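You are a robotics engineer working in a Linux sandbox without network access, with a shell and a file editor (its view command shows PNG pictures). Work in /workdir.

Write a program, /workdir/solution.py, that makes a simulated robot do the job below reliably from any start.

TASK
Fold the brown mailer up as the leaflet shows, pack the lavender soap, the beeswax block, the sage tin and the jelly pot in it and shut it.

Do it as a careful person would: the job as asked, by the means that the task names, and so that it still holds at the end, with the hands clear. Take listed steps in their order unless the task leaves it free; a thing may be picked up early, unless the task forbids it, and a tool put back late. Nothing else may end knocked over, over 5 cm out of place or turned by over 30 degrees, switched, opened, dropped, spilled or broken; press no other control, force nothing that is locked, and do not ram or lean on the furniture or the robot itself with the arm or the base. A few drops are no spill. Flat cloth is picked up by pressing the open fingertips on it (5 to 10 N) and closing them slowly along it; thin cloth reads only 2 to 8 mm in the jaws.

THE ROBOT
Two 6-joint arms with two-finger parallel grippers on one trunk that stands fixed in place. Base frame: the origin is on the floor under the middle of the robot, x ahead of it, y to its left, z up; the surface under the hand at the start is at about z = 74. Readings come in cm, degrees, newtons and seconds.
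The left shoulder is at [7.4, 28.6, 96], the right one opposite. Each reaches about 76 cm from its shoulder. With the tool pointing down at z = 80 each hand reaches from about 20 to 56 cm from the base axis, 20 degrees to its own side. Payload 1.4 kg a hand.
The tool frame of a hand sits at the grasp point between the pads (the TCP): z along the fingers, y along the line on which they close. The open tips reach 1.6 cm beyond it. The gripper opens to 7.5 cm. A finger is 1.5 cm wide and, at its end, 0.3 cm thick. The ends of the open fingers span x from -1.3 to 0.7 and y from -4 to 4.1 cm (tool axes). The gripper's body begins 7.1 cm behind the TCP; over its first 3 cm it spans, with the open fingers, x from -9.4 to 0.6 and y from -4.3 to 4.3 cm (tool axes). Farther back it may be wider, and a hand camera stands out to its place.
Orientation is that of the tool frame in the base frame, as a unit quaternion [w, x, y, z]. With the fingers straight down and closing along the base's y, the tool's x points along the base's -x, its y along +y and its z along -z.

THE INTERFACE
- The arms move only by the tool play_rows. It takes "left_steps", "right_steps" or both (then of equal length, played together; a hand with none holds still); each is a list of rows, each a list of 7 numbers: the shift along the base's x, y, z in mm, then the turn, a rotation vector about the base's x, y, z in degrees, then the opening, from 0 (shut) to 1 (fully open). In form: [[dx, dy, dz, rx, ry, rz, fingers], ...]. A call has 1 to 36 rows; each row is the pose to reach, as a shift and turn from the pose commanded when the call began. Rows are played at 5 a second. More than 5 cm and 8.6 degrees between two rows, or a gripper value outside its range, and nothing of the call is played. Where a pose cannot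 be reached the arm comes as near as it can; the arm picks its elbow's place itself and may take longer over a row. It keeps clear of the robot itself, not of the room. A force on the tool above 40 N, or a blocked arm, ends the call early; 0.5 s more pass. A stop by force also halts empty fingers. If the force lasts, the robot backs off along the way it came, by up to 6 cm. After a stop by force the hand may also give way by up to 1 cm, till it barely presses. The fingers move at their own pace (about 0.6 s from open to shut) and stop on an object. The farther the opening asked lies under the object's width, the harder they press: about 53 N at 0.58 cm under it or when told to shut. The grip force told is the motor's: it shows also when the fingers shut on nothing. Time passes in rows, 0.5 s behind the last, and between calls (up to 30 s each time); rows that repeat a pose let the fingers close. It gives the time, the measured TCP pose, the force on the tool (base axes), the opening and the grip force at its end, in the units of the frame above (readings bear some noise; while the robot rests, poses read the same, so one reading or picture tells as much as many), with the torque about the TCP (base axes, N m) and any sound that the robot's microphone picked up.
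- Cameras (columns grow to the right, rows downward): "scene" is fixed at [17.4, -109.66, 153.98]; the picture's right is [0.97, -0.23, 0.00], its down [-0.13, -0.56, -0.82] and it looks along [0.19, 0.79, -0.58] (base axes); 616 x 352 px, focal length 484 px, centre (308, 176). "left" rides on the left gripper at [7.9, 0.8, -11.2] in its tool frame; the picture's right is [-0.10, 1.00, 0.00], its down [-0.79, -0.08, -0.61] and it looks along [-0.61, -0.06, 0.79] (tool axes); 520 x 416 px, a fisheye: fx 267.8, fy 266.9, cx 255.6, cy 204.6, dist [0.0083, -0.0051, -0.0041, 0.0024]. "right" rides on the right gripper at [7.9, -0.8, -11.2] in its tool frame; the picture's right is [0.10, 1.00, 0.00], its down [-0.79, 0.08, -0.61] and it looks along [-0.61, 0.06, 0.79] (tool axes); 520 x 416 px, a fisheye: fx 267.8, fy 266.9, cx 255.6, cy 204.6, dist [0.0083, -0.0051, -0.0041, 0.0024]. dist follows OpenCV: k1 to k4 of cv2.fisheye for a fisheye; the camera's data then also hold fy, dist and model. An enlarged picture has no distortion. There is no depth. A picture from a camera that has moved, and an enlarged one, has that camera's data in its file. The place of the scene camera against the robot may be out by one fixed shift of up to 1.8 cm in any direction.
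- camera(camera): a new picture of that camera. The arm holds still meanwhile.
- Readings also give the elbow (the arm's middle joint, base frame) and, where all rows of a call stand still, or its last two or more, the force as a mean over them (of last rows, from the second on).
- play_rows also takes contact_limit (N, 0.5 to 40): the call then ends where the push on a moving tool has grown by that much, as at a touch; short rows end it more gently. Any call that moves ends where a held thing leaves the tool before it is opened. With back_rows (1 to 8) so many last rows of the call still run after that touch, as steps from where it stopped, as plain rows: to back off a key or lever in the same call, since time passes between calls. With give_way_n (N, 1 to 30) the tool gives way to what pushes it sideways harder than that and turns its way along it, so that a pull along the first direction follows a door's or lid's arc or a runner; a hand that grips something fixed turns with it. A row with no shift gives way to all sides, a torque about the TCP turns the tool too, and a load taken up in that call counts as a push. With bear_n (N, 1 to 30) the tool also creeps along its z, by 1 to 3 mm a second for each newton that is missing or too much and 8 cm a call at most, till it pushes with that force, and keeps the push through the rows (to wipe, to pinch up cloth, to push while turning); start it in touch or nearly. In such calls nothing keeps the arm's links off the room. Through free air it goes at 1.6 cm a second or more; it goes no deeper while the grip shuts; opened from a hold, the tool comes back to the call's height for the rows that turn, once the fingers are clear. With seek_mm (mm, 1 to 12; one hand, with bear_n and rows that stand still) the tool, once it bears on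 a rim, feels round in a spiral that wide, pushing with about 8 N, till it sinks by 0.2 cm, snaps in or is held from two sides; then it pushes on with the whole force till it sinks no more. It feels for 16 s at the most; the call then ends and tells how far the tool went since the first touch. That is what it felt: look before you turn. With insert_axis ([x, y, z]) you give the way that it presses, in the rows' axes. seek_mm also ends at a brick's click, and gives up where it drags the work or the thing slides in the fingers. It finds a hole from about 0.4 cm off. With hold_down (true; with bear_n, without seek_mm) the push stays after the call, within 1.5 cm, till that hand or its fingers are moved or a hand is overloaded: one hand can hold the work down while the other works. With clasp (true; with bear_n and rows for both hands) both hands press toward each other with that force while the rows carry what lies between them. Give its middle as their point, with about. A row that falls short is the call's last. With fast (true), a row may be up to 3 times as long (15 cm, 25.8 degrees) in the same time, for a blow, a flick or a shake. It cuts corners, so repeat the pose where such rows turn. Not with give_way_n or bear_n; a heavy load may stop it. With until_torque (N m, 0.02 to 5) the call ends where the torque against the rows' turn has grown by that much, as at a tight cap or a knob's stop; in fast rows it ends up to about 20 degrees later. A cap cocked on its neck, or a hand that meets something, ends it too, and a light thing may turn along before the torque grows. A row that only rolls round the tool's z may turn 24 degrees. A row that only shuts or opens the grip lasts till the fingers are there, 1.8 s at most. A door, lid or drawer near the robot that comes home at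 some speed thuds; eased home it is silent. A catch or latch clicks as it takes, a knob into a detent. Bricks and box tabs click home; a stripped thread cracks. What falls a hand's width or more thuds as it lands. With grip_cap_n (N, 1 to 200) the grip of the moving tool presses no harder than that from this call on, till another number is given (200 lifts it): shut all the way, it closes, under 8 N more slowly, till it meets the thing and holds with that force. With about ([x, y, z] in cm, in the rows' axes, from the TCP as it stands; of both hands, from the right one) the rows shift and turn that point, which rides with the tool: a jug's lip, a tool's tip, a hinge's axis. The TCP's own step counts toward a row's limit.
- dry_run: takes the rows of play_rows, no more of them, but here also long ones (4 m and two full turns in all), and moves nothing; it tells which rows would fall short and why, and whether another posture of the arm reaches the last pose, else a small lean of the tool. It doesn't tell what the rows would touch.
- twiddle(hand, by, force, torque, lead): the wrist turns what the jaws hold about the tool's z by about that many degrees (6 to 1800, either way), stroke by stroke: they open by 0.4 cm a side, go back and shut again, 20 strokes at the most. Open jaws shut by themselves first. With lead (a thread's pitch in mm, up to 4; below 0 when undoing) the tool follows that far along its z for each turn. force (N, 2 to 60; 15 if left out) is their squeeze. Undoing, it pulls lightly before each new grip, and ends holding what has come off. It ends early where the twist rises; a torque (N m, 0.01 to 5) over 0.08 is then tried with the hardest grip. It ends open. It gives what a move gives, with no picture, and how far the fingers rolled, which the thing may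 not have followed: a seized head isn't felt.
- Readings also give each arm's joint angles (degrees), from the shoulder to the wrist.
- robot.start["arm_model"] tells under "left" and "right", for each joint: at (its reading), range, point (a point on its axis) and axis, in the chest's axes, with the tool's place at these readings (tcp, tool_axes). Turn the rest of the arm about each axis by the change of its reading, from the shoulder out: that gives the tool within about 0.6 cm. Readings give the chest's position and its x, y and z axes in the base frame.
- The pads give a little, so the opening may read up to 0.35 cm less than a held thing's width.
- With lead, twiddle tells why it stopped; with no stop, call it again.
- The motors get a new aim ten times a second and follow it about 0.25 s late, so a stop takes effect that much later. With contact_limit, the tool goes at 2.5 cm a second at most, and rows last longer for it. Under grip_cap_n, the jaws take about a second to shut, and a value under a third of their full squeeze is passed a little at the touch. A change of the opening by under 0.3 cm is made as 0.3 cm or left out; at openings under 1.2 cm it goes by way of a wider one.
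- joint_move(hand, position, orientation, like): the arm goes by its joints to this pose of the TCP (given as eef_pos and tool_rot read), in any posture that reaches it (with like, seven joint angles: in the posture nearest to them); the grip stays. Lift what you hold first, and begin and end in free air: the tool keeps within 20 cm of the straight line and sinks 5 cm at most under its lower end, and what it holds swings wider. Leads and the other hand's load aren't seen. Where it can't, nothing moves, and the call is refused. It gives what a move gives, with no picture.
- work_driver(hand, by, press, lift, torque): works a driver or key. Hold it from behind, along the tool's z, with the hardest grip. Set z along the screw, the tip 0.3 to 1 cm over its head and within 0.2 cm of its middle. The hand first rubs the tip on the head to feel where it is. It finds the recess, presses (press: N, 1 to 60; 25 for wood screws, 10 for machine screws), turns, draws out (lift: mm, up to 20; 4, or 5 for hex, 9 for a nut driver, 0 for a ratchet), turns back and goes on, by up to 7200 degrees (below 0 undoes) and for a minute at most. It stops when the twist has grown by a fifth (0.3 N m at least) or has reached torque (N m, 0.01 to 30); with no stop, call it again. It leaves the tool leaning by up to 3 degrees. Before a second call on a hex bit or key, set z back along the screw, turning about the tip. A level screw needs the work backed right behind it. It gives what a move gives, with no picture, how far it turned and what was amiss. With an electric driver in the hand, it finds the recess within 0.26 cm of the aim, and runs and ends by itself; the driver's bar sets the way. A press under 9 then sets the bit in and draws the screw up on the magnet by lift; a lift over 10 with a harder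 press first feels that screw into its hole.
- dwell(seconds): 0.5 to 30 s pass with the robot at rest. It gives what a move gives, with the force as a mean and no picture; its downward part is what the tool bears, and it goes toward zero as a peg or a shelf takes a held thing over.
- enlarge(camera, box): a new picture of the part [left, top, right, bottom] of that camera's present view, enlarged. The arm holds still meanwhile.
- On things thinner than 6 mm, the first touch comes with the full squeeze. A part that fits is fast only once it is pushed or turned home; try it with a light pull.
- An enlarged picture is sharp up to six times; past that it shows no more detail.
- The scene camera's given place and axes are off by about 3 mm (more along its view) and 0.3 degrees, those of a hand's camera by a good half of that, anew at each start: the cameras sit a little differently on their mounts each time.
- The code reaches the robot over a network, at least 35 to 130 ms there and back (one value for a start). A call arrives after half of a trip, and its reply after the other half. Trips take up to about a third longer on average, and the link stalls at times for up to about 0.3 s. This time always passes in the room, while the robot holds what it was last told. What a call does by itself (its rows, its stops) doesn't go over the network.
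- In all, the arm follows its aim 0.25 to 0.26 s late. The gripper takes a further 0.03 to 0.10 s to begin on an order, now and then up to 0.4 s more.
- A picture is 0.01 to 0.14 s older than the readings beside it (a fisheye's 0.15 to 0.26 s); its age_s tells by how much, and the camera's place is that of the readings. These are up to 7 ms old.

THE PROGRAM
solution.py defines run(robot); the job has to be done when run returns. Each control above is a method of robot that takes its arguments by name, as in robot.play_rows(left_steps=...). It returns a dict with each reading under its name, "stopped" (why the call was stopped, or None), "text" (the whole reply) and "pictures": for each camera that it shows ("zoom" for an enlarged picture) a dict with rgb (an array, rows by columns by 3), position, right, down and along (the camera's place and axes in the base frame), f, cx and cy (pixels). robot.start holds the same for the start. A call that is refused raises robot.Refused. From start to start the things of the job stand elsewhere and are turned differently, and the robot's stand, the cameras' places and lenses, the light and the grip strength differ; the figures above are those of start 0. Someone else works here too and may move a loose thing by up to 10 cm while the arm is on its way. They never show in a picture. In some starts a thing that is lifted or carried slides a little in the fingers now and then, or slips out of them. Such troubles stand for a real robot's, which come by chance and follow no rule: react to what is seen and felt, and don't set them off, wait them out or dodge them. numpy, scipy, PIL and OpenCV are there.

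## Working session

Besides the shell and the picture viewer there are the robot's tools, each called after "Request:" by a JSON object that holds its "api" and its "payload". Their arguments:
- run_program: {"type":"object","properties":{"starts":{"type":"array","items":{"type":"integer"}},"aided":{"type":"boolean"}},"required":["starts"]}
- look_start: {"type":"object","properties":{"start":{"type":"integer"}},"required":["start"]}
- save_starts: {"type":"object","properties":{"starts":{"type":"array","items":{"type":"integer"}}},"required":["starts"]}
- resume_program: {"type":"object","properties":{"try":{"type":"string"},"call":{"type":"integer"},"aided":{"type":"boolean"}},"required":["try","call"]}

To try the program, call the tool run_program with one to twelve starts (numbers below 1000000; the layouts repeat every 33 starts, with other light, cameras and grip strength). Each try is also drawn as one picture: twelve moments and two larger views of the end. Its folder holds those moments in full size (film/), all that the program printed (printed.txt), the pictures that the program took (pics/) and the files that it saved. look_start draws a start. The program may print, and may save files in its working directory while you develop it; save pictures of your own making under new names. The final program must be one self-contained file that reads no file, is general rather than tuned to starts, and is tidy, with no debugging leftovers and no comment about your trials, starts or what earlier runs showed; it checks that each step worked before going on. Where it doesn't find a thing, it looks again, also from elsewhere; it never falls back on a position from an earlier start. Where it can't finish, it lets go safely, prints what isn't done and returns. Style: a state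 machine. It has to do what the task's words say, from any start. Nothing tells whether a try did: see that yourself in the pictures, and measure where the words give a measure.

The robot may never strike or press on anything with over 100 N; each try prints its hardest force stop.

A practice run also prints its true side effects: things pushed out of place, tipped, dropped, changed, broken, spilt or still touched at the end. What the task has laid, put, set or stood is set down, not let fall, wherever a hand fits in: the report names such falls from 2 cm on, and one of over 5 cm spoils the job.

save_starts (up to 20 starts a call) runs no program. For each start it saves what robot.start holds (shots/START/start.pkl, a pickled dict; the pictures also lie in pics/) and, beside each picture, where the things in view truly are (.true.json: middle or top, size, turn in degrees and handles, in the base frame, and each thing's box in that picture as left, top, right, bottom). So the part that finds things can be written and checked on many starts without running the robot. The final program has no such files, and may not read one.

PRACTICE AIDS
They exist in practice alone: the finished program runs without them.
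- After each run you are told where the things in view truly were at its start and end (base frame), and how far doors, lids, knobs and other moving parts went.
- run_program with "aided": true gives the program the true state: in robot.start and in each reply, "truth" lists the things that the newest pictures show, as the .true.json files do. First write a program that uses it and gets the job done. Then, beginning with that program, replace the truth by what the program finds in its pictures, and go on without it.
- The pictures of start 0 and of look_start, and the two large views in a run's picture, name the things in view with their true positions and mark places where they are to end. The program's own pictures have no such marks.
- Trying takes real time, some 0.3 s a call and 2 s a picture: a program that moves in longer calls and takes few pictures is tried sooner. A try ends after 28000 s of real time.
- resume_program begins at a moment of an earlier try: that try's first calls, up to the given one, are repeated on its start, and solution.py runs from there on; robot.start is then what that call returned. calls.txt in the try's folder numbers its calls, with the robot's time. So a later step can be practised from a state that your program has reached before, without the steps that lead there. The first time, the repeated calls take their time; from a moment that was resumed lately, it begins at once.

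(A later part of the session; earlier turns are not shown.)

```bash
cd /workdir/dev; cat src/i_hands.py
```

```text
# ---------------------------------------------------------------- holding, pushing and pinching card

SUFFIX = {'left': 'L', 'right': 'R'}
WALLS = ('front', 'back')
MOMENT = dict(front=31, back=31, lid=28, tuck=22, frontear=9, backear=9, wing=17, outer=20)
ELASTIC, KEPT = 14.0, 0.66
UPRIGHT = ATTITUDES[ATTITUDES[:, 2, 2] < -0.7]
SIDELONG = {side: np.array([hand(0 * Z, slanting(ahead, -lean * SIGN[side]), heading(back))[:3, :3]
                            for ahead in range(-20, 51, 10) for lean in (57, 62) for back in (160, 180, 200)]) for side in SIDES}
FLOOR_HALF = np.array([6.15, 9.83])
FLOOR_SPOTS = [(u, v, CARD) for u in (-2.5, 0, 2.5) for v in (-6, -3, 0, 3, 6)]


def crease_of(angles, name):
    T = panel_poses(angles)[name]
    return apply(T, PANELS[name][1]), T[:3, :3] @ PANELS[name][2]


def spot_on(angles, panel, spot, sense=1):
    """A point on a panel's outer face, and the direction of the push that folds it; with sense -1 the inner face."""
    T = panel_poses(angles)[panel]
    return apply(T, [*spot, CARD * (sense < 0)]), sense * T[:3, 2]


def lever(angles, crease, point, towards):
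    origin, axis = crease_of(angles, crease)
    return np.cross(point - origin, towards) @ axis


def tipping(spots, force, way):
    """For each spot that is held down with this force: a cost that grows as a push comes near to tipping or turning the mailer."""
    point, push = apply(way.T, TIP * Z), way.push
    load = force + 1.0 - push[2]
    centre = (force * spots[:, :2] - push[2] * point[:2] + push[:2] * (point[2] - 0.6 * spots[:, 2:])) / load
    turning = np.abs(np.cross(point - spots, push * (1, 1, 0))[:, 2]) / (5 * load)
    margin = (FLOOR_HALF - np.abs(centre)) / np.clip(FLOOR_HALF - np.abs(spots[:, :2]), 0.1, 3.5)
    return penalty(margin.min(axis=1)) * (point[2] > 2) + turning ** 2


def pinching(spots, directions):
    """Poses (flat blank's frame) that pinch the card at these spots, the fingers pointing in these directions."""
    return np.array([hand(np.r_[spot, CARD / 2] + TIP * heading(a), heading(a), heading(a + b))
                     for spot in spots for a in directions for b in (90, -90)])


def stages(first, last, step):
    return np.linspace(first, last, 2 + int(abs(last - first) / step))


def rest_of(most):
    """The angle to which a crease springs back after it was held for a while at this one."""
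    return KEPT * max(most - ELASTIC, 0)


class Touch:
    """A spot on a panel for one hand's shut fingertips to push, and the spots where the other hand may hold the mailer.
    A sidelong finger comes in from the side, under the lid's wing."""

    def __init__(self, side, panel, spot, holds, sidelong=False):
        self.side, self.panel, self.spot, self.holds, self.sidelong = side, panel, spot, holds, sidelong
        self.attitudes = SIDELONG[side] if sidelong else ATTITUDES
        self.spare = ('wing' + SUFFIX[side], 'lid', 'backear' + SUFFIX[side]) if sidelong else ()
        self.sense = 1

    def at(self, angles):
        return spot_on(angles, self.panel, self.spot, self.sense)

    def entry(self, T):
        return shifted(T, (0, (17.5 - abs(self.spot[1])) * SIGN[self.side], 0.6)) if self.sidelong else drawn_back(T, 4.0)


class Hands(Lookout):
    """One hand holds the mailer down while the other pushes or turns a panel. Poses are in the mailer's frame."""

    def __init__(self, robot):
        super().__init__(robot)
        self.holder, self.locked = None, set()
        self.most, self.attempts = dict.fromkeys(NAMES, 0.0), dict.fromkeys(NAMES, 0)

    def approach(self, course):
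        if course.cost >= AWKWARD:
            raise NoRoom(f'the {course.side} hand finds no room')
        self.belief.nudged(0.15, 0.5)
        self.arrive(course.side, course.ways[0])

    def free_first(self):
        return sorted(SIDES, key=lambda side: side == self.holder)

    def side_spots(self, side):
        """Where the mailer can be held at one side: on the top of the finished wall, or on its flap while that lies flat."""
        if side in self.locked:
            return [(u, 9.55 * SIGN[side], 6.6) for u in (-3, -1, 1, 3)]
        flat = self.belief.angles['outer' + SUFFIX[side]] < 8
        return [(u, v * SIGN[side], CARD) for u in (-3, -1.5, 0, 1.2) for v in (13, 14.3)] if flat else FLOOR_SPOTS

    def plan_hold(self, course, spots, force):
        """How the other hand can press on one of these spots, clear of a course; no stations if it does so already."""
        side = OTHER[course.side]
        surroundings = dict(others=self.swept(course), cloud=self.wake(course))

        def unsteady(places):
            places = np.array(places)
            on_floor = (np.abs(places[:, :2]) < FLOOR_HALF).all(axis=1)
            on_flap = (np.abs(places[:, 0]) < FLOOR_HALF[0]) & (places[:, 2] < 2) & ~on_floor
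            return on_floor * np.max([tipping(places, force, way) for way in course.ways], axis=0) + on_flap * (places[:, 0] / 4) ** 2

        if self.holder == side and cdist([self.tip(side)], spots).min() < 2.2:
            cost = self.awkwardness(side, Station([self.meant(side)], push=-force * Z, dislike=unsteady([self.tip(side)])), **surroundings)[0]
            if cost < 1.2:
                return Course(side, [], [], cost)
        poses = np.vstack([touching(np.array(spot), -Z, UPRIGHT) for spot in spots])
        dislike = 3 * (1 + poses[:, 2, 2]) + np.repeat(unsteady(spots), len(UPRIGHT))
        stations = [Station(poses, push=-force * Z, dislike=dislike), Station(shifted(poses, 3 * Z))]
        return self.plan_rigid(side, stations, **surroundings)

    def touch_down(self, side, T):
        """Lowers the shut fingertips from just above a pose till they rest on the card."""
        self.go({side: shifted(T, 0.7 * Z)}, speed=1.0)
        self.settle([side], 0.15, 2)
        self.go({side: [shifted(T, -0.4 * Z), Way(shifted(T, -0.2 * Z), None, -4 * Z)]}, speed=0.7)

    def bear_down(self, side, force):
        if not self.go({side: Way(self.here(side), None, -force * Z)}):
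            raise Trouble(f'the {side} hand cannot bear down on the mailer')
        self.holder = side
        self.busy.add(side)
        self.check_hold()

    def hold(self, course, force, lying=True):
        """Presses the mailer on the table; lying tells whether it lies flat there already."""
        if course.cost >= AWKWARD:
            raise NoRoom(f'the {course.side} hand finds no place to hold the mailer')
        if course.stations:
            down, above = course.ways
            self.let_go()
            (self.arrive if lying else self.bring)(course.side, above)
            self.touch_down(course.side, down.T)
            if lying:
                self.felt(course.side, TABLE + apply(down.T, TIP * Z)[2] - np.abs(down.T[2, :2]) @ (0.6, 0.3))
            self.bear_down(course.side, force)

    def check_hold(self):
        side = self.holder
        if side and self.meant(side)[2, 3] - self.here(side)[2, 3] > 1.5:
            raise Trouble(f'the {side} hand slid off the mailer')

    def let_go(self):
        if self.holder:
            side, self.holder = self.holder, None
            self.busy.discard(side)
            self.go({side: [self.here(side), shifted(self.here(side), 3 * Z)]}, speed=1.2)
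            self.belief.loosen([wall for wall in WALLS if self.belief.angles[wall] > 50], 2.5)

    def choose(self, options, force):
        """Of several (planner of a course, spots to hold), the course and the hold that both hands can do best."""
        plans = []
        for planner, spots in options:
            course = planner()
            if course.cost < AWKWARD:
                plans.append((course, self.plan_hold(course, spots, force)))
                if max(part.cost for part in plans[-1]) < 1.0:
                    break
        if not plans:
            raise NoRoom('the hands find no room')
        return min(plans, key=lambda plan: max(part.cost for part in plan))

    def prepare(self, options, force=18):
        course, hold = self.choose(options, force)
        self.hold(hold, force)
        self.approach(course)
        return course

    def shove(self, side, path, speed=1.0):
        """One hand pushes along its ways while the holder leans against the level part of the push."""
        paths = {side: path}
        if self.holder:
            T, down = self.meant(self.holder), self.arms[self.holder].push[2]
            paths[self.holder] = [Way(T, None, (*(-0.6 * way.push[:2]), down)) for way in path]
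        if not self.go(paths, speed=speed):
            raise Trouble(f'the {side} hand was stopped')
        self.check_hold()

    def spring(self, crease, angle, sense=1):
        """The moment (N cm) with which a crease resists at this angle."""
        full = MOMENT[crease.rstrip('LR')]
        if sense < 0:
            return full * np.clip((self.belief.angles[crease] - 10 - angle) / 40, 0, 1)
        most = max(angle, self.most[crease])
        return full * np.clip((angle - rest_of(most)) / max(most - rest_of(most), 13), 0, 1)

    def creased(self, crease, angle, held=False):
        """Notes how far a crease was bent; gives the angle at which it should come to rest."""
        self.most[crease] = max(self.most[crease], angle - 2 - (0 if held else 0.12 * angle))
        return min(rest_of(self.most[crease]), angle)

    def loaded(self, touch, folds):
        """Fold angles and force as a touch holds the first of these folds; the other creases give."""
        angles, crease = {**self.belief.angles, **folds}, next(iter(folds))
        point, towards = touch.at(angles)
        force = self.spring(crease, angles[crease], touch.sense) / abs(lever(angles, crease, point, towards))
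        locked = min(angles['innerL'], angles['innerR']) > 75
        for name in np.array(NAMES)[ANCESTORS[NAMES.index(touch.panel)]]:
            if name not in folds:
                stiffness = 13 if locked and name == 'back' else MOMENT[name.rstrip('LR')] / 11
                angles[name] += np.clip(force * lever(angles, name, point, towards) / stiffness, -11, 11)
        return angles, force

    def finger_station(self, touch, folds, off=0.0, attitudes=None):
        """A fingertip on its spot, or off cm before it."""
        attitudes = touch.attitudes if attitudes is None else attitudes
        angles, force = ({**self.belief.angles, **folds}, 0) if off else self.loaded(touch, folds)
        point, towards = touch.at(angles)
        point = np.maximum(point - off * towards, (-np.inf, -np.inf, 0.9 if touch.sidelong else 1.1))
        facing = attitudes[:, :, 2] @ towards
        dislike = (0.15 + 0.04 * force) * np.sqrt(np.maximum(1 - facing ** 2, 0)) + (0.6 if touch.sidelong else 2.5) * np.maximum(0.15 - facing, 0)
        dislike += (np.maximum(-0.45 - facing, 0) / 0.15) ** 2
        return Station(touching(point, towards, attitudes), 0, force * towards, angles, touch.spare, dislike)

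    def plan_push(self, touch, crease, angles, off):
        """A fingertip's course through these angles of a crease."""
        before = self.finger_station(touch, {crease: angles[0]}, off)
        stations = [Station(touch.entry(before.poses), folds=before.folds), before] + [self.finger_station(touch, {crease: a}) for a in angles]
        course = self.plan_supple(touch.side, stations)
        course.touch = touch
        return course

    def reached(self, touch, crease, angle):
        """The angle to which the fingertip, as it reads, has pushed a crease that should be at this one."""
        angles = self.loaded(touch, {crease: angle})[0]
        point, towards = touch.at(angles)
        origin, axis = crease_of(angles, crease)
        contact = self.tip(touch.side) + np.abs(towards @ self.here(touch.side)[:3, :2]) @ (0.6, 0.3) * towards
        return angle + angle_about(axis, point - origin, contact - origin)

    def bend(self, crease, touches, to, dwell=0, off=1.2, force=18):
        """Pushes a crease round to an angle by one of these touches; gives the hand that did."""
        sense = np.sign(to - self.belief.angles[crease])

        def start():
            return self.belief.angles[crease] - sense * min(1.5 * self.belief.doubts[crease], 10)

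        angles = stages(start(), to, 24)
        for touch in touches:
            touch.sense = sense
        course = self.prepare([(partial(self.plan_push, touch, crease, angles, off), touch.holds) for touch in touches], force)
        side, touch, first = course.side, course.touch, start()

        def way(angle, off=0.0):
            k = np.interp(sense * angle, sense * angles, range(len(angles)))
            i = min(int(k), len(angles) - 2)
            attitude = blend(course.ways[i + 2].T, course.ways[i + 3].T, k - i)[None, :3, :3]
            return self.finger_station(touch, {crease: angle}, off, attitude).way(0)

        self.go({side: self.finger_station(touch, {crease: first}, off, course.ways[1].T[None, :3, :3]).way(0)}, speed=1.0)
        self.shove(side, [way(a) for a in stages(first, to, 12)])
        aim, got = to, self.reached(touch, crease, to)
        for _ in range(3):
            step, before = np.clip(1.2 * (to - got), -10, 10), got
            if sense * step < 4:
                break
            aim += step
            self.shove(side, [way(aim)])
            got = self.reached(touch, crease, to)
            if (got - before) / step < 0.45:
                break
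        for waited in range(0, dwell, 30):
            self.robot.dwell(seconds=min(dwell - waited, 30))
        if sense > 0:
            rest = self.creased(crease, got, dwell > 0)
        else:
            rest = got + 0.45 * max(first - 16 - got, 0)
            self.most[crease] = min(self.most[crease], ELASTIC + (rest + 16) / KEPT)
        self.shove(side, [way(a) for a in stages(to, rest - 3 * sense, 12)[1:]] + [way(rest - 3 * sense, off)], speed=1.2)
        self.reach_for(side, touch.entry(self.meant(side)))
        self.belief.expect(crease, rest, 7)
        self.belief.nudged(0.3, 1)
        return side

    def plan_twist(self, side, panel, spots, directions, steps, places=None):
        """A pinch on a panel that can stay as it is through these changes of the folds, with the mailer at these places."""
        wall = panel.startswith('outer')
        spare = [name for name in NAMES if name[-1] == panel[-1] and 'wing' not in name] if wall else [panel]
        grips, angles = shifted(pinching(spots, directions), 0.35 * wall * Z), self.belief.angles
        places = places or [None] * len(steps)
        first, last = panel_poses(angles)[panel] @ grips, panel_poses({**angles, **steps[-1]})[panel] @ grips
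        stations = ([Station(drawn_back(first, 5.5), 3.0), Station(first, 3.0, spare=spare)]
                    + [Station(panel_poses({**angles, **folds})[panel] @ grips, CARD, folds=folds, spare=spare, place=place)
                       for folds, place in zip(steps, places)]
                    + [Station(drawn_back(last, 4.0), 2.0, folds=steps[-1], spare=spare, place=places[-1])])
        course = self.plan_rigid(side, stations)
        course.panel, course.pinch = panel, grips[course.picks[0]]
        return course

    def twist(self, course, steps):
        self.go({course.side: [panel_poses({**self.belief.angles, **folds})[course.panel] @ course.pinch for folds in steps]}, speed=1.2)

    def seize(self, course):
        self.twist(course, [{}])
        self.settle([course.side], 0.2)
        self.grip(course.side, 0)
        self.busy.add(course.side)

    def release(self, side, distance=7.5):
        self.grip(side, 2.0)
        self.busy.discard(side)
        self.reach_for(side, drawn_back(self.meant(side), distance))
```

```bash
cd /workdir/dev; cat src/l_job.py src/k_pack.py
```

```text
# ---------------------------------------------------------------- the job

TRIES = dict(survey=4, clear=12, back_wall=14, front_wall=9, ears=12, side_walls=22, wings=10, pack=16, tuck=4, shut=4)


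def beyond(point, low, high):
    """How far a point lies outside a rectangle."""
    return np.linalg.norm(point[:2] - np.clip(point[:2], low, high))


def wing_touch(side, holds):
    return Touch(side, 'wing' + SUFFIX[side], (19.8, 11.4 * SIGN[side]), holds, sidelong=True)


class Job(Packer):
    """The states of the job. Each does one step towards its goal, measures what came of it and names the next state."""

    def __init__(self, robot):
        super().__init__(robot)
        self.overview, self.roles, self.parked = [], {}, {}
        self.nudges = []

    def look_round(self, points):
        return [self.overlook(side, (x, y * SIGN[side], TABLE), 36) for x, y in points for side in SIDES]

    def find_goods(self):
        for points in (SURVEY, WIDER_SURVEY):
            if any(thing.pose is None for thing in self.things):
                self.let_go()
                self.locate_goods(self.look_round(points))
                self.mind()
        missing = [thing.name for thing in self.things if thing.pose is None]
        if missing:
            raise Trouble('not found: ' + ', '.join(missing))

    def gauge(self, side, name):
        """Measures a fold that was just bent."""
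        self.glance(side)
        angle = self.inspect(side, name)
        self.most[name] = ELASTIC + angle / KEPT if angle > 3 else 0.0

    def crease(self, name, touches, to, dwell, **options):
        """Folds a crease far over so that it stays, each time a little farther."""
        side = self.bend(name, touches, to + min(4 * self.attempts[name], 10), dwell, **options)
        self.attempts[name] += 1
        for ear in NAMES:
            if ear.startswith(name + 'ear'):
                self.belief.expect(ear, -6, 12)
        return side

    def wall_touches(self, wall, sides):
        """The ways to push a wall inwards while the mailer is held at its side."""
        holds = [(side, self.side_spots(OTHER[side])) for side in sides]
        if wall == 'back':
            return [Touch(side, 'lid', (u, 8.2 * SIGN[side]), spots, sidelong=True) for u in (17, 19.5) for side, spots in holds]
        return [Touch(side, 'front', (-10.35, (5.5 if spots is FLOOR_SPOTS else -3) * SIGN[side]), spots) for side, spots in holds]

    def keep_on_bench(self, shift=2.0, degrees=7, bench=BENCH):
        """Takes the mailer to the bench if it lies farther off than this."""
        for _ in range(3):
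            if np.greater(gap(self.belief.box, bench), (shift, degrees)).any():
                self.haul(bench)

    def survey(self):
        shots = self.look_round(SURVEY)
        if not self.locate_mailer(shots[:2], 20, 180) and not self.locate_mailer(shots + self.look_round(WIDER_SURVEY), 20, 180):
            raise Trouble('not found: the mailer')
        self.far_end = self.mailer()[:, 0].max()
        self.overview = shots
        self.locate_goods(shots)
        self.mind()
        self.find_goods()
        return 'clear'

    def hindrances(self, role, side, things):
        """What it costs a hand to pry the back wall off the table or to push it on, and which of these goods are in its way."""
        def cost(goods):
            self.mind(only=goods)
            if role == 'pry':
                return max(self.plan_flick(side, ['backear' + SUFFIX[side]], *EAR_FLICK).cost, self.plan_pry(side).cost)
            return self.plan_push(wing_touch(side, []), 'back', stages(16, 110, 30), 4).cost + 0.15 * (side != self.roles['pry'])

        free = cost([])
        things = [thing for thing in things if cost([thing]) > free + 0.3]
        self.mind()
        return free + 0.2 * len(things), things

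    def elbow_room(self, place):
        """How far a place is from the way of the mailer to the bench, and from the hands there."""
        stops = [blend(self.belief.box, FAR_BENCH, s) for s in np.linspace(0, 1, 7)] + [BENCH]
        swept = [apply(inverse(stop), place) for stop in stops]
        room = [beyond(point, -half, half) + 3.5 - i / 2 for i, point in enumerate(swept) for half in np.array([(12.5, 15.3), (6.3, 23.2)])]
        return min(room + [beyond(point, *corners) for point in swept[-2:] for corners in (((-2, -25), (5, 25)), ((-16, -18), (13, 18)))])

    def parking_places(self, thing, count=5):
        """Places (mailer frame) on the bare table that are out of the way."""
        s, places = np.sign(thing.pose[1, 3] - self.belief.box[1, 3]), []
        others = [other.pose[:3, 3] for other in self.things if other is not thing and other.pose is not None] + [0 * Z]
        for place in np.array([(x, y * s, TABLE) for x in range(27, 61, 3) for y in range(30, 55, 3)]):
            ring = place + np.vstack([circle(5), circle(12)])
            bare = np.max([sample(view.bare, view.project(apply(inverse(camera), ring))[None])[0] for view, camera in map(self.sight, self.overview)], axis=0)
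            near = min(beyond(apply(inverse(self.belief.box), place) * (1, SIGN[side], 1), (4, 10), (27, 29)) for side in self.roles.values())
            if bare.mean() > 0.9 and cdist([place], others).min() > 9.5 and self.elbow_room(place) > 6 and near > 4:
                places.append(place)
        if not places:
            raise NoRoom(f'there is no free place for the {thing.name}')
        places.sort(key=lambda place: np.hypot(place[0] - 42, place[1] - 33 * s) + 0.3 * np.linalg.norm(place - thing.pose[:3, 3]))
        return [inverse(self.belief.box) @ flat_pose(x, y, np.degrees(np.arctan2(y - 30 * s, x - 6))) for x, y, _ in places[:count]]

    def in_the_way(self):
        """Shares the first steps out between the hands; gives the goods that have to be set aside."""
        loose = [thing for thing in self.things if thing.pose is not self.parked.get(thing.name)]
        blocking = [thing for thing in loose if self.elbow_room(thing.pose[:3, 3]) < 5]
        for role in ('pry', 'push'):
            plans = {side: self.hindrances(role, side, [thing for thing in loose if thing not in blocking])
                     for side in SIDES if self.roles.get(role, side) == side}
            self.roles[role] = min(plans, key=lambda side: plans[side][0])
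            blocking += plans[self.roles[role]][1]
        return blocking

    def clear(self):
        """Sets aside the goods that lie where the mailer or the hands must go."""
        if not self.carried:
            self.find_goods()
            thing = max(self.in_the_way(), key=lambda thing: abs(thing.pose[1, 3]), default=None)
            if not thing:
                return 'back_wall'
            try:
                self.take_up(thing, self.parking_places(thing))
            except NoRoom:
                self.parked[thing.name] = thing.pose
                self.mind()
                return 'clear'
        thing = self.carried
        self.set_down(self.parking_places(thing))
        self.parked[thing.name] = thing.pose
        return 'clear'

    def stands(self, wall):
        """Whether a wall stands upright enough; a little less will do after each attempt."""
        return self.belief.angles[wall] > 88 - 2.5 * self.attempts[wall]

    def back_wall(self):
        back = self.belief.angles['back']
        side = self.roles['pry' if back < 12 else 'push']
        ear = 'backear' + SUFFIX[side]
        if back < 12 and self.belief.angles[ear] < 6:
            self.flick(side, [ear], *EAR_FLICK)
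            self.gauge(side, ear)
            return 'back_wall'
        if back < 12:
            self.pry(side)
        elif back < 30:
            self.bend('back', [wing_touch(side, FLOOR_SPOTS)], 85, 5, off=4, force=28)
            self.attempts['back'] = 0
        elif not self.stands('back'):
            try:
                side = self.crease('back', self.wall_touches('back', (side, OTHER[side])), 150, 60, off=3, force=28)
            except NoRoom:
                self.haul(blend(self.belief.box, BENCH, 0.45))
                return 'back_wall'
        else:
            return 'front_wall'
        self.belief.loosen([ear, 'wing' + SUFFIX[side]], 6)
        self.belief.loosen(['lid'], 3)
        self.gauge(side, 'back')
        return 'back_wall'

    def front_wall(self):
        if self.belief.angles['front'] < 40:
            self.keep_on_bench(1.7, 8, FAR_BENCH)
            side = OTHER[self.roles['push']]
            self.scoop_front(side)
        elif not self.stands('front'):
            self.keep_on_bench()
            side = self.crease('front', self.wall_touches('front', self.free_first()), 149, 60, force=28)
        else:
            return 'ears'
        self.gauge(side, 'front')
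        return 'front_wall'

    def ears(self):
        self.keep_on_bench()
        for side, (wall, u) in itertools.product(self.free_first(), (('front', -8.4), ('back', 8.6))):
            ear = wall + 'ear' + SUFFIX[side]
            if self.belief.doubts[ear] > 4:
                self.inspect(self.free_first()[0], ear)
            if self.belief.angles[ear] < 76:
                self.crease(ear, [Touch(side, ear, (u, 13.5 * SIGN[side]), FLOOR_SPOTS)], 148, 15, force=24)
                self.belief.loosen([wall], 6)
                self.gauge(side, ear)
                return 'ears'
        return 'side_walls'

    def side_walls(self):
        sides = [side for side in self.free_first() if side not in self.locked]
        if not sides:
            return 'wings'
        angles = self.belief.angles
        side = max(sides, key=lambda side: angles['outer' + SUFFIX[side]] > 22)
        outer, wing = 'outer' + SUFFIX[side], 'wing' + SUFFIX[side]
        slack = [wall for wall in WALLS if angles[wall] < (86, 84, 0)[self.nudges.count(wall)]]
        if angles[wing] > 13:
            self.gauge(self.bend(wing, [Touch(hand, wing, (18.6, 12.8 * SIGN[side]), FLOOR_SPOTS) for hand in (side, OTHER[side])], -28), wing)
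        elif angles[outer] < 22:
            self.flick(side, flap_of(side), *FLAP_FLICK)
            self.gauge(side, outer)
        elif slack:
            self.nudges.append(slack[0])
            self.gauge(self.bend(slack[0], self.wall_touches(slack[0], (side, OTHER[side])), 98), slack[0])
        else:
            self.nudges.clear()
            clicks = self.clicks
            self.roll(side)
            if self.clicks > clicks or not self.sprang_open(side):
                self.press_home(side)
            if self.clicks > clicks:
                self.locked.add(side)
        return 'side_walls'

    def wings(self):
        self.keep_on_bench()
        for side in self.free_first():
            wing = 'wing' + SUFFIX[side]
            if self.belief.angles[wing] < 40:
                self.turn_wing(side)
            elif self.belief.angles[wing] < 80:
                side = self.crease(wing, [Touch(hand, wing, (18.6, 12.8 * SIGN[side]), FLOOR_SPOTS) for hand in (side, OTHER[side])], 150, 15)
            else:
                continue
            self.belief.loosen(['lid'], 3)
            self.gauge(side, wing)
            return 'wings'
        return 'pack'

    def packed(self, thing):
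        return thing.pose is not None and np.linalg.norm(apply(inverse(self.belief.box), thing.pose[:3, 3])[:2] - SLOTS[thing.name]) < 2.0

    def pack(self):
        if not self.carried:
            self.find_goods()
            loose = [thing for thing in self.things if not self.packed(thing)]
            if not loose:
                return 'tuck'
            self.take_up(loose[0], [slot_of(loose[0])])
        self.set_down([slot_of(self.carried)])
        return 'pack'

    def tuck(self):
        if self.belief.angles['tuck'] > 35:
            return 'shut'
        self.keep_on_bench(1.5, 6)
        self.gauge(self.turn_tuck(), 'tuck')
        return 'tuck'

    def shut(self):
        self.inspect(self.shut_lid(), 'lid')
        return 'done'

    def loosen_hands(self):
        """Stops pushing, lets go of the mailer and draws both hands clear; what is carried stays in the fingers."""
        self.holder = None
        for side in sorted(SIDES, key=lambda side: -self.arms[side].push[2]):
            if side != self.carrier:
                self.anchor(side)
                if side in self.busy:
                    self.grip(side, min(self.arms[side].width + 1.5, OPEN), grip_cap_n=200)
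                self.reach_for(side, shifted(drawn_back(self.meant(side), 5), Z))
        self.busy &= {self.carrier}
        for side in SIDES:
            self.retire(side)

    def recover(self):
        if self.carried:
            self.check_grip()
        self.loosen_hands()
        if self.overview:
            self.doubt()
            shots = [self.overlook(side, self.belief.box[:3, 3], 36, 25) for side in SIDES if side != self.carrier]
            if not any(self.locate_mailer(shots, *reach) for reach in ((0, 0), (10, 30), (20, 180))):
                raise Trouble('not found: the mailer')

    def work(self):
        state, tries, upsets = 'survey', dict.fromkeys(TRIES, 0), 0
        while state != 'done' and tries[state] < TRIES[state] and upsets < 5:
            try:
                if upsets:
                    self.recover()
                tries[state], upsets = tries[state] + 1, 0
                state = getattr(self, state)()
            except (Trouble, self.robot.Refused) as trouble:
                print(f'{state}: {trouble}')
                upsets += 1
        with contextlib.suppress(Trouble, self.robot.Refused):
            self.loosen_hands()
        if state != 'done':
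            print('Not done:', ', '.join(list(TRIES)[list(TRIES).index(state):]))


def run(robot):
    Job(robot).work()


# ---------------------------------------------------------------- carrying the goods

SLOTS = {'jelly pot': (3.3, 5.2), 'sage tin': (-1.9, 5.0), 'lavender soap': (0.4, -5.3), 'beeswax block': (0.4, -0.2)}


def slot_of(thing):
    return flat_pose(*SLOTS[thing.name], 0, CARD)


class Packer(Folder):
    """Takes the goods up and sets them down."""

    def __init__(self, robot):
        super().__init__(robot)
        self.carried = self.held = None

    def plan_setting(self, side, thing, held, places, width, heights):
        """How a hand is to stand at a thing that lies at one of these places, and above it."""
        settings, dislike = thing.settings()
        poses = (np.array(places)[:, None] @ settings @ held).reshape(-1, 4, 4)
        return self.plan_rigid(side, [Station(poses, width, dislike=np.tile(dislike, len(places)))]
                               + [Station(shifted(poses, z * Z), width) for z in heights])

    def plan_take(self, side, thing, lean):
        return self.plan_setting(side, thing, thing.held(lean), [inverse(self.belief.box) @ thing.pose], min(thing.size[1] + 2.6, OPEN), (4,))

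    def plan_put(self, side, thing, held, places):
        return self.plan_setting(side, thing, held, places, thing.size[1] + 0.7, (3.5, 7.2) if places[0][2, 3] > CARD / 2 else (2.3,))

    def plan_carry(self, thing, places):
        """The hand and the lean of its fingers with which a thing gets to one of these places best."""
        best = AWKWARD, None, None
        for side in sorted(SIDES, key=lambda side: -SIGN[side] * thing.pose[1, 3]):
            for lean in (25, 35, 15, 45, 0):
                take = self.plan_take(side, thing, lean).cost
                if take < best[0] > 0.7:
                    put = self.plan_put(side, thing, thing.held(lean), places).cost
                    best = min(best, (max(take, put) + 0.3 * min(take, put), side, lean), key=lambda plan: plan[0])
        return best[1:]

    def spot(self, side, thing, shift, degrees):
        """Fits a thing to a picture from close by; gives the motion from where it was thought to be."""
        before = thing.pose
        found, score = thing.fit(*self.sight(self.shoot(side)), before, shift, 0.5, degrees)
        if score < thing.least:
            thing.pose = None
            raise Trouble(f'the {thing.name} is not where it was')
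        thing.pose = pose(turn(Z, wrap(yaw_of(found) - yaw_of(before), 180)) @ before[:3, :3], found[:3, 3])
        return thing.pose @ inverse(before)

    def take_up(self, thing, places):
        self.let_go()
        self.mind(but=thing)
        side, lean = self.plan_carry(thing, places)
        if side is None:
            raise NoRoom(f'no hand can carry the {thing.name}')
        self.retire(OTHER[side])
        for shift, degrees in ((1.6, 60), (0.8, 15), (0.8, 15)):
            self.mind(but=thing)
            course = self.plan_take(side, thing, lean)
            self.mind()
            if course.cost >= AWKWARD:
                raise Trouble(f'the {side} hand finds no room at the {thing.name}')
            self.bring(side, course.ways[1])
            self.settle([side])
            planned = self.belief.box @ course.ways[0].T
            down = self.spot(side, thing, shift, degrees) @ planned
            if np.less(gap(planned, down), (1.0, 8)).all():
                break
        self.move({side: [shifted(down, 3.5 * Z), down]}, speed=1.2)
        self.settle([side], 0.2, 2)
        self.busy.add(side)
        self.grip(side, 0, grip_cap_n=25)
        self.carrier, self.carried = side, thing
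        self.held = thing.held(np.degrees(np.arctan2(-down[2, 0], -down[2, 2])))
        self.check_grip()
        self.move({side: shifted(down, 2.3 * Z)}, speed=1.0)
        self.check_grip()
        self.mind(but=thing)
        self.fit_held(self.shoot(side))

    def check_grip(self):
        thing = self.carried
        if abs(self.arms[self.carrier].width + 0.2 - thing.size[1]) > 0.55:
            self.carrier = self.carried = thing.pose = None
            raise Trouble(f'the {thing.name} is not in the fingers')

    def fit_held(self, shot):
        found, score = self.carried.fit(shot['view'], shot['mount'], inverse(self.held), 0.4, 0.3, 2)
        if score > self.carried.least:
            found[1, 3] = 0
            self.held = inverse(found)

    def set_down(self, places):
        side, thing = self.carrier, self.carried
        self.mind(but=thing)
        course = self.plan_put(side, thing, self.held, places)
        if course.cost >= AWKWARD:
            raise Trouble(f'the {side} hand finds no room to set the {thing.name} down')
        setting, rise = course.ways[0].T @ inverse(self.held), course.ways[-1].T[2, 3] - course.ways[0].T[2, 3]
        self.bring(side, Way(course.ways[-1].T), load=thing.load(self.held))
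        self.settle([side])
        self.check_grip()
        self.fit_held(self.watch(side) if rise > 5 else self.shoot(side))
        down = setting @ self.held
        self.go({side: [shifted(down, rise * Z), shifted(down, 1.2 * Z)]}, speed=1.2)
        self.settle([side], tries=2)
        self.go({side: shifted(down, -(0.3 if rise > 5 else 0.7) * Z)}, speed=0.5)
        self.check_grip()
        self.grip(side, course.ways[0].grip if rise > 5 else thing.size[1] + 2)
        place = self.tool(side) @ inverse(self.held)
        thing.pose = flat_pose(*place[:2, 3], yaw_of(place), TABLE + places[0][2, 3])
        self.carrier = self.carried = None
        self.go({side: shifted(down, max(rise, 4) * Z)}, speed=1.2, grip_cap_n=200)
        self.busy.discard(side)
        self.mind()
```

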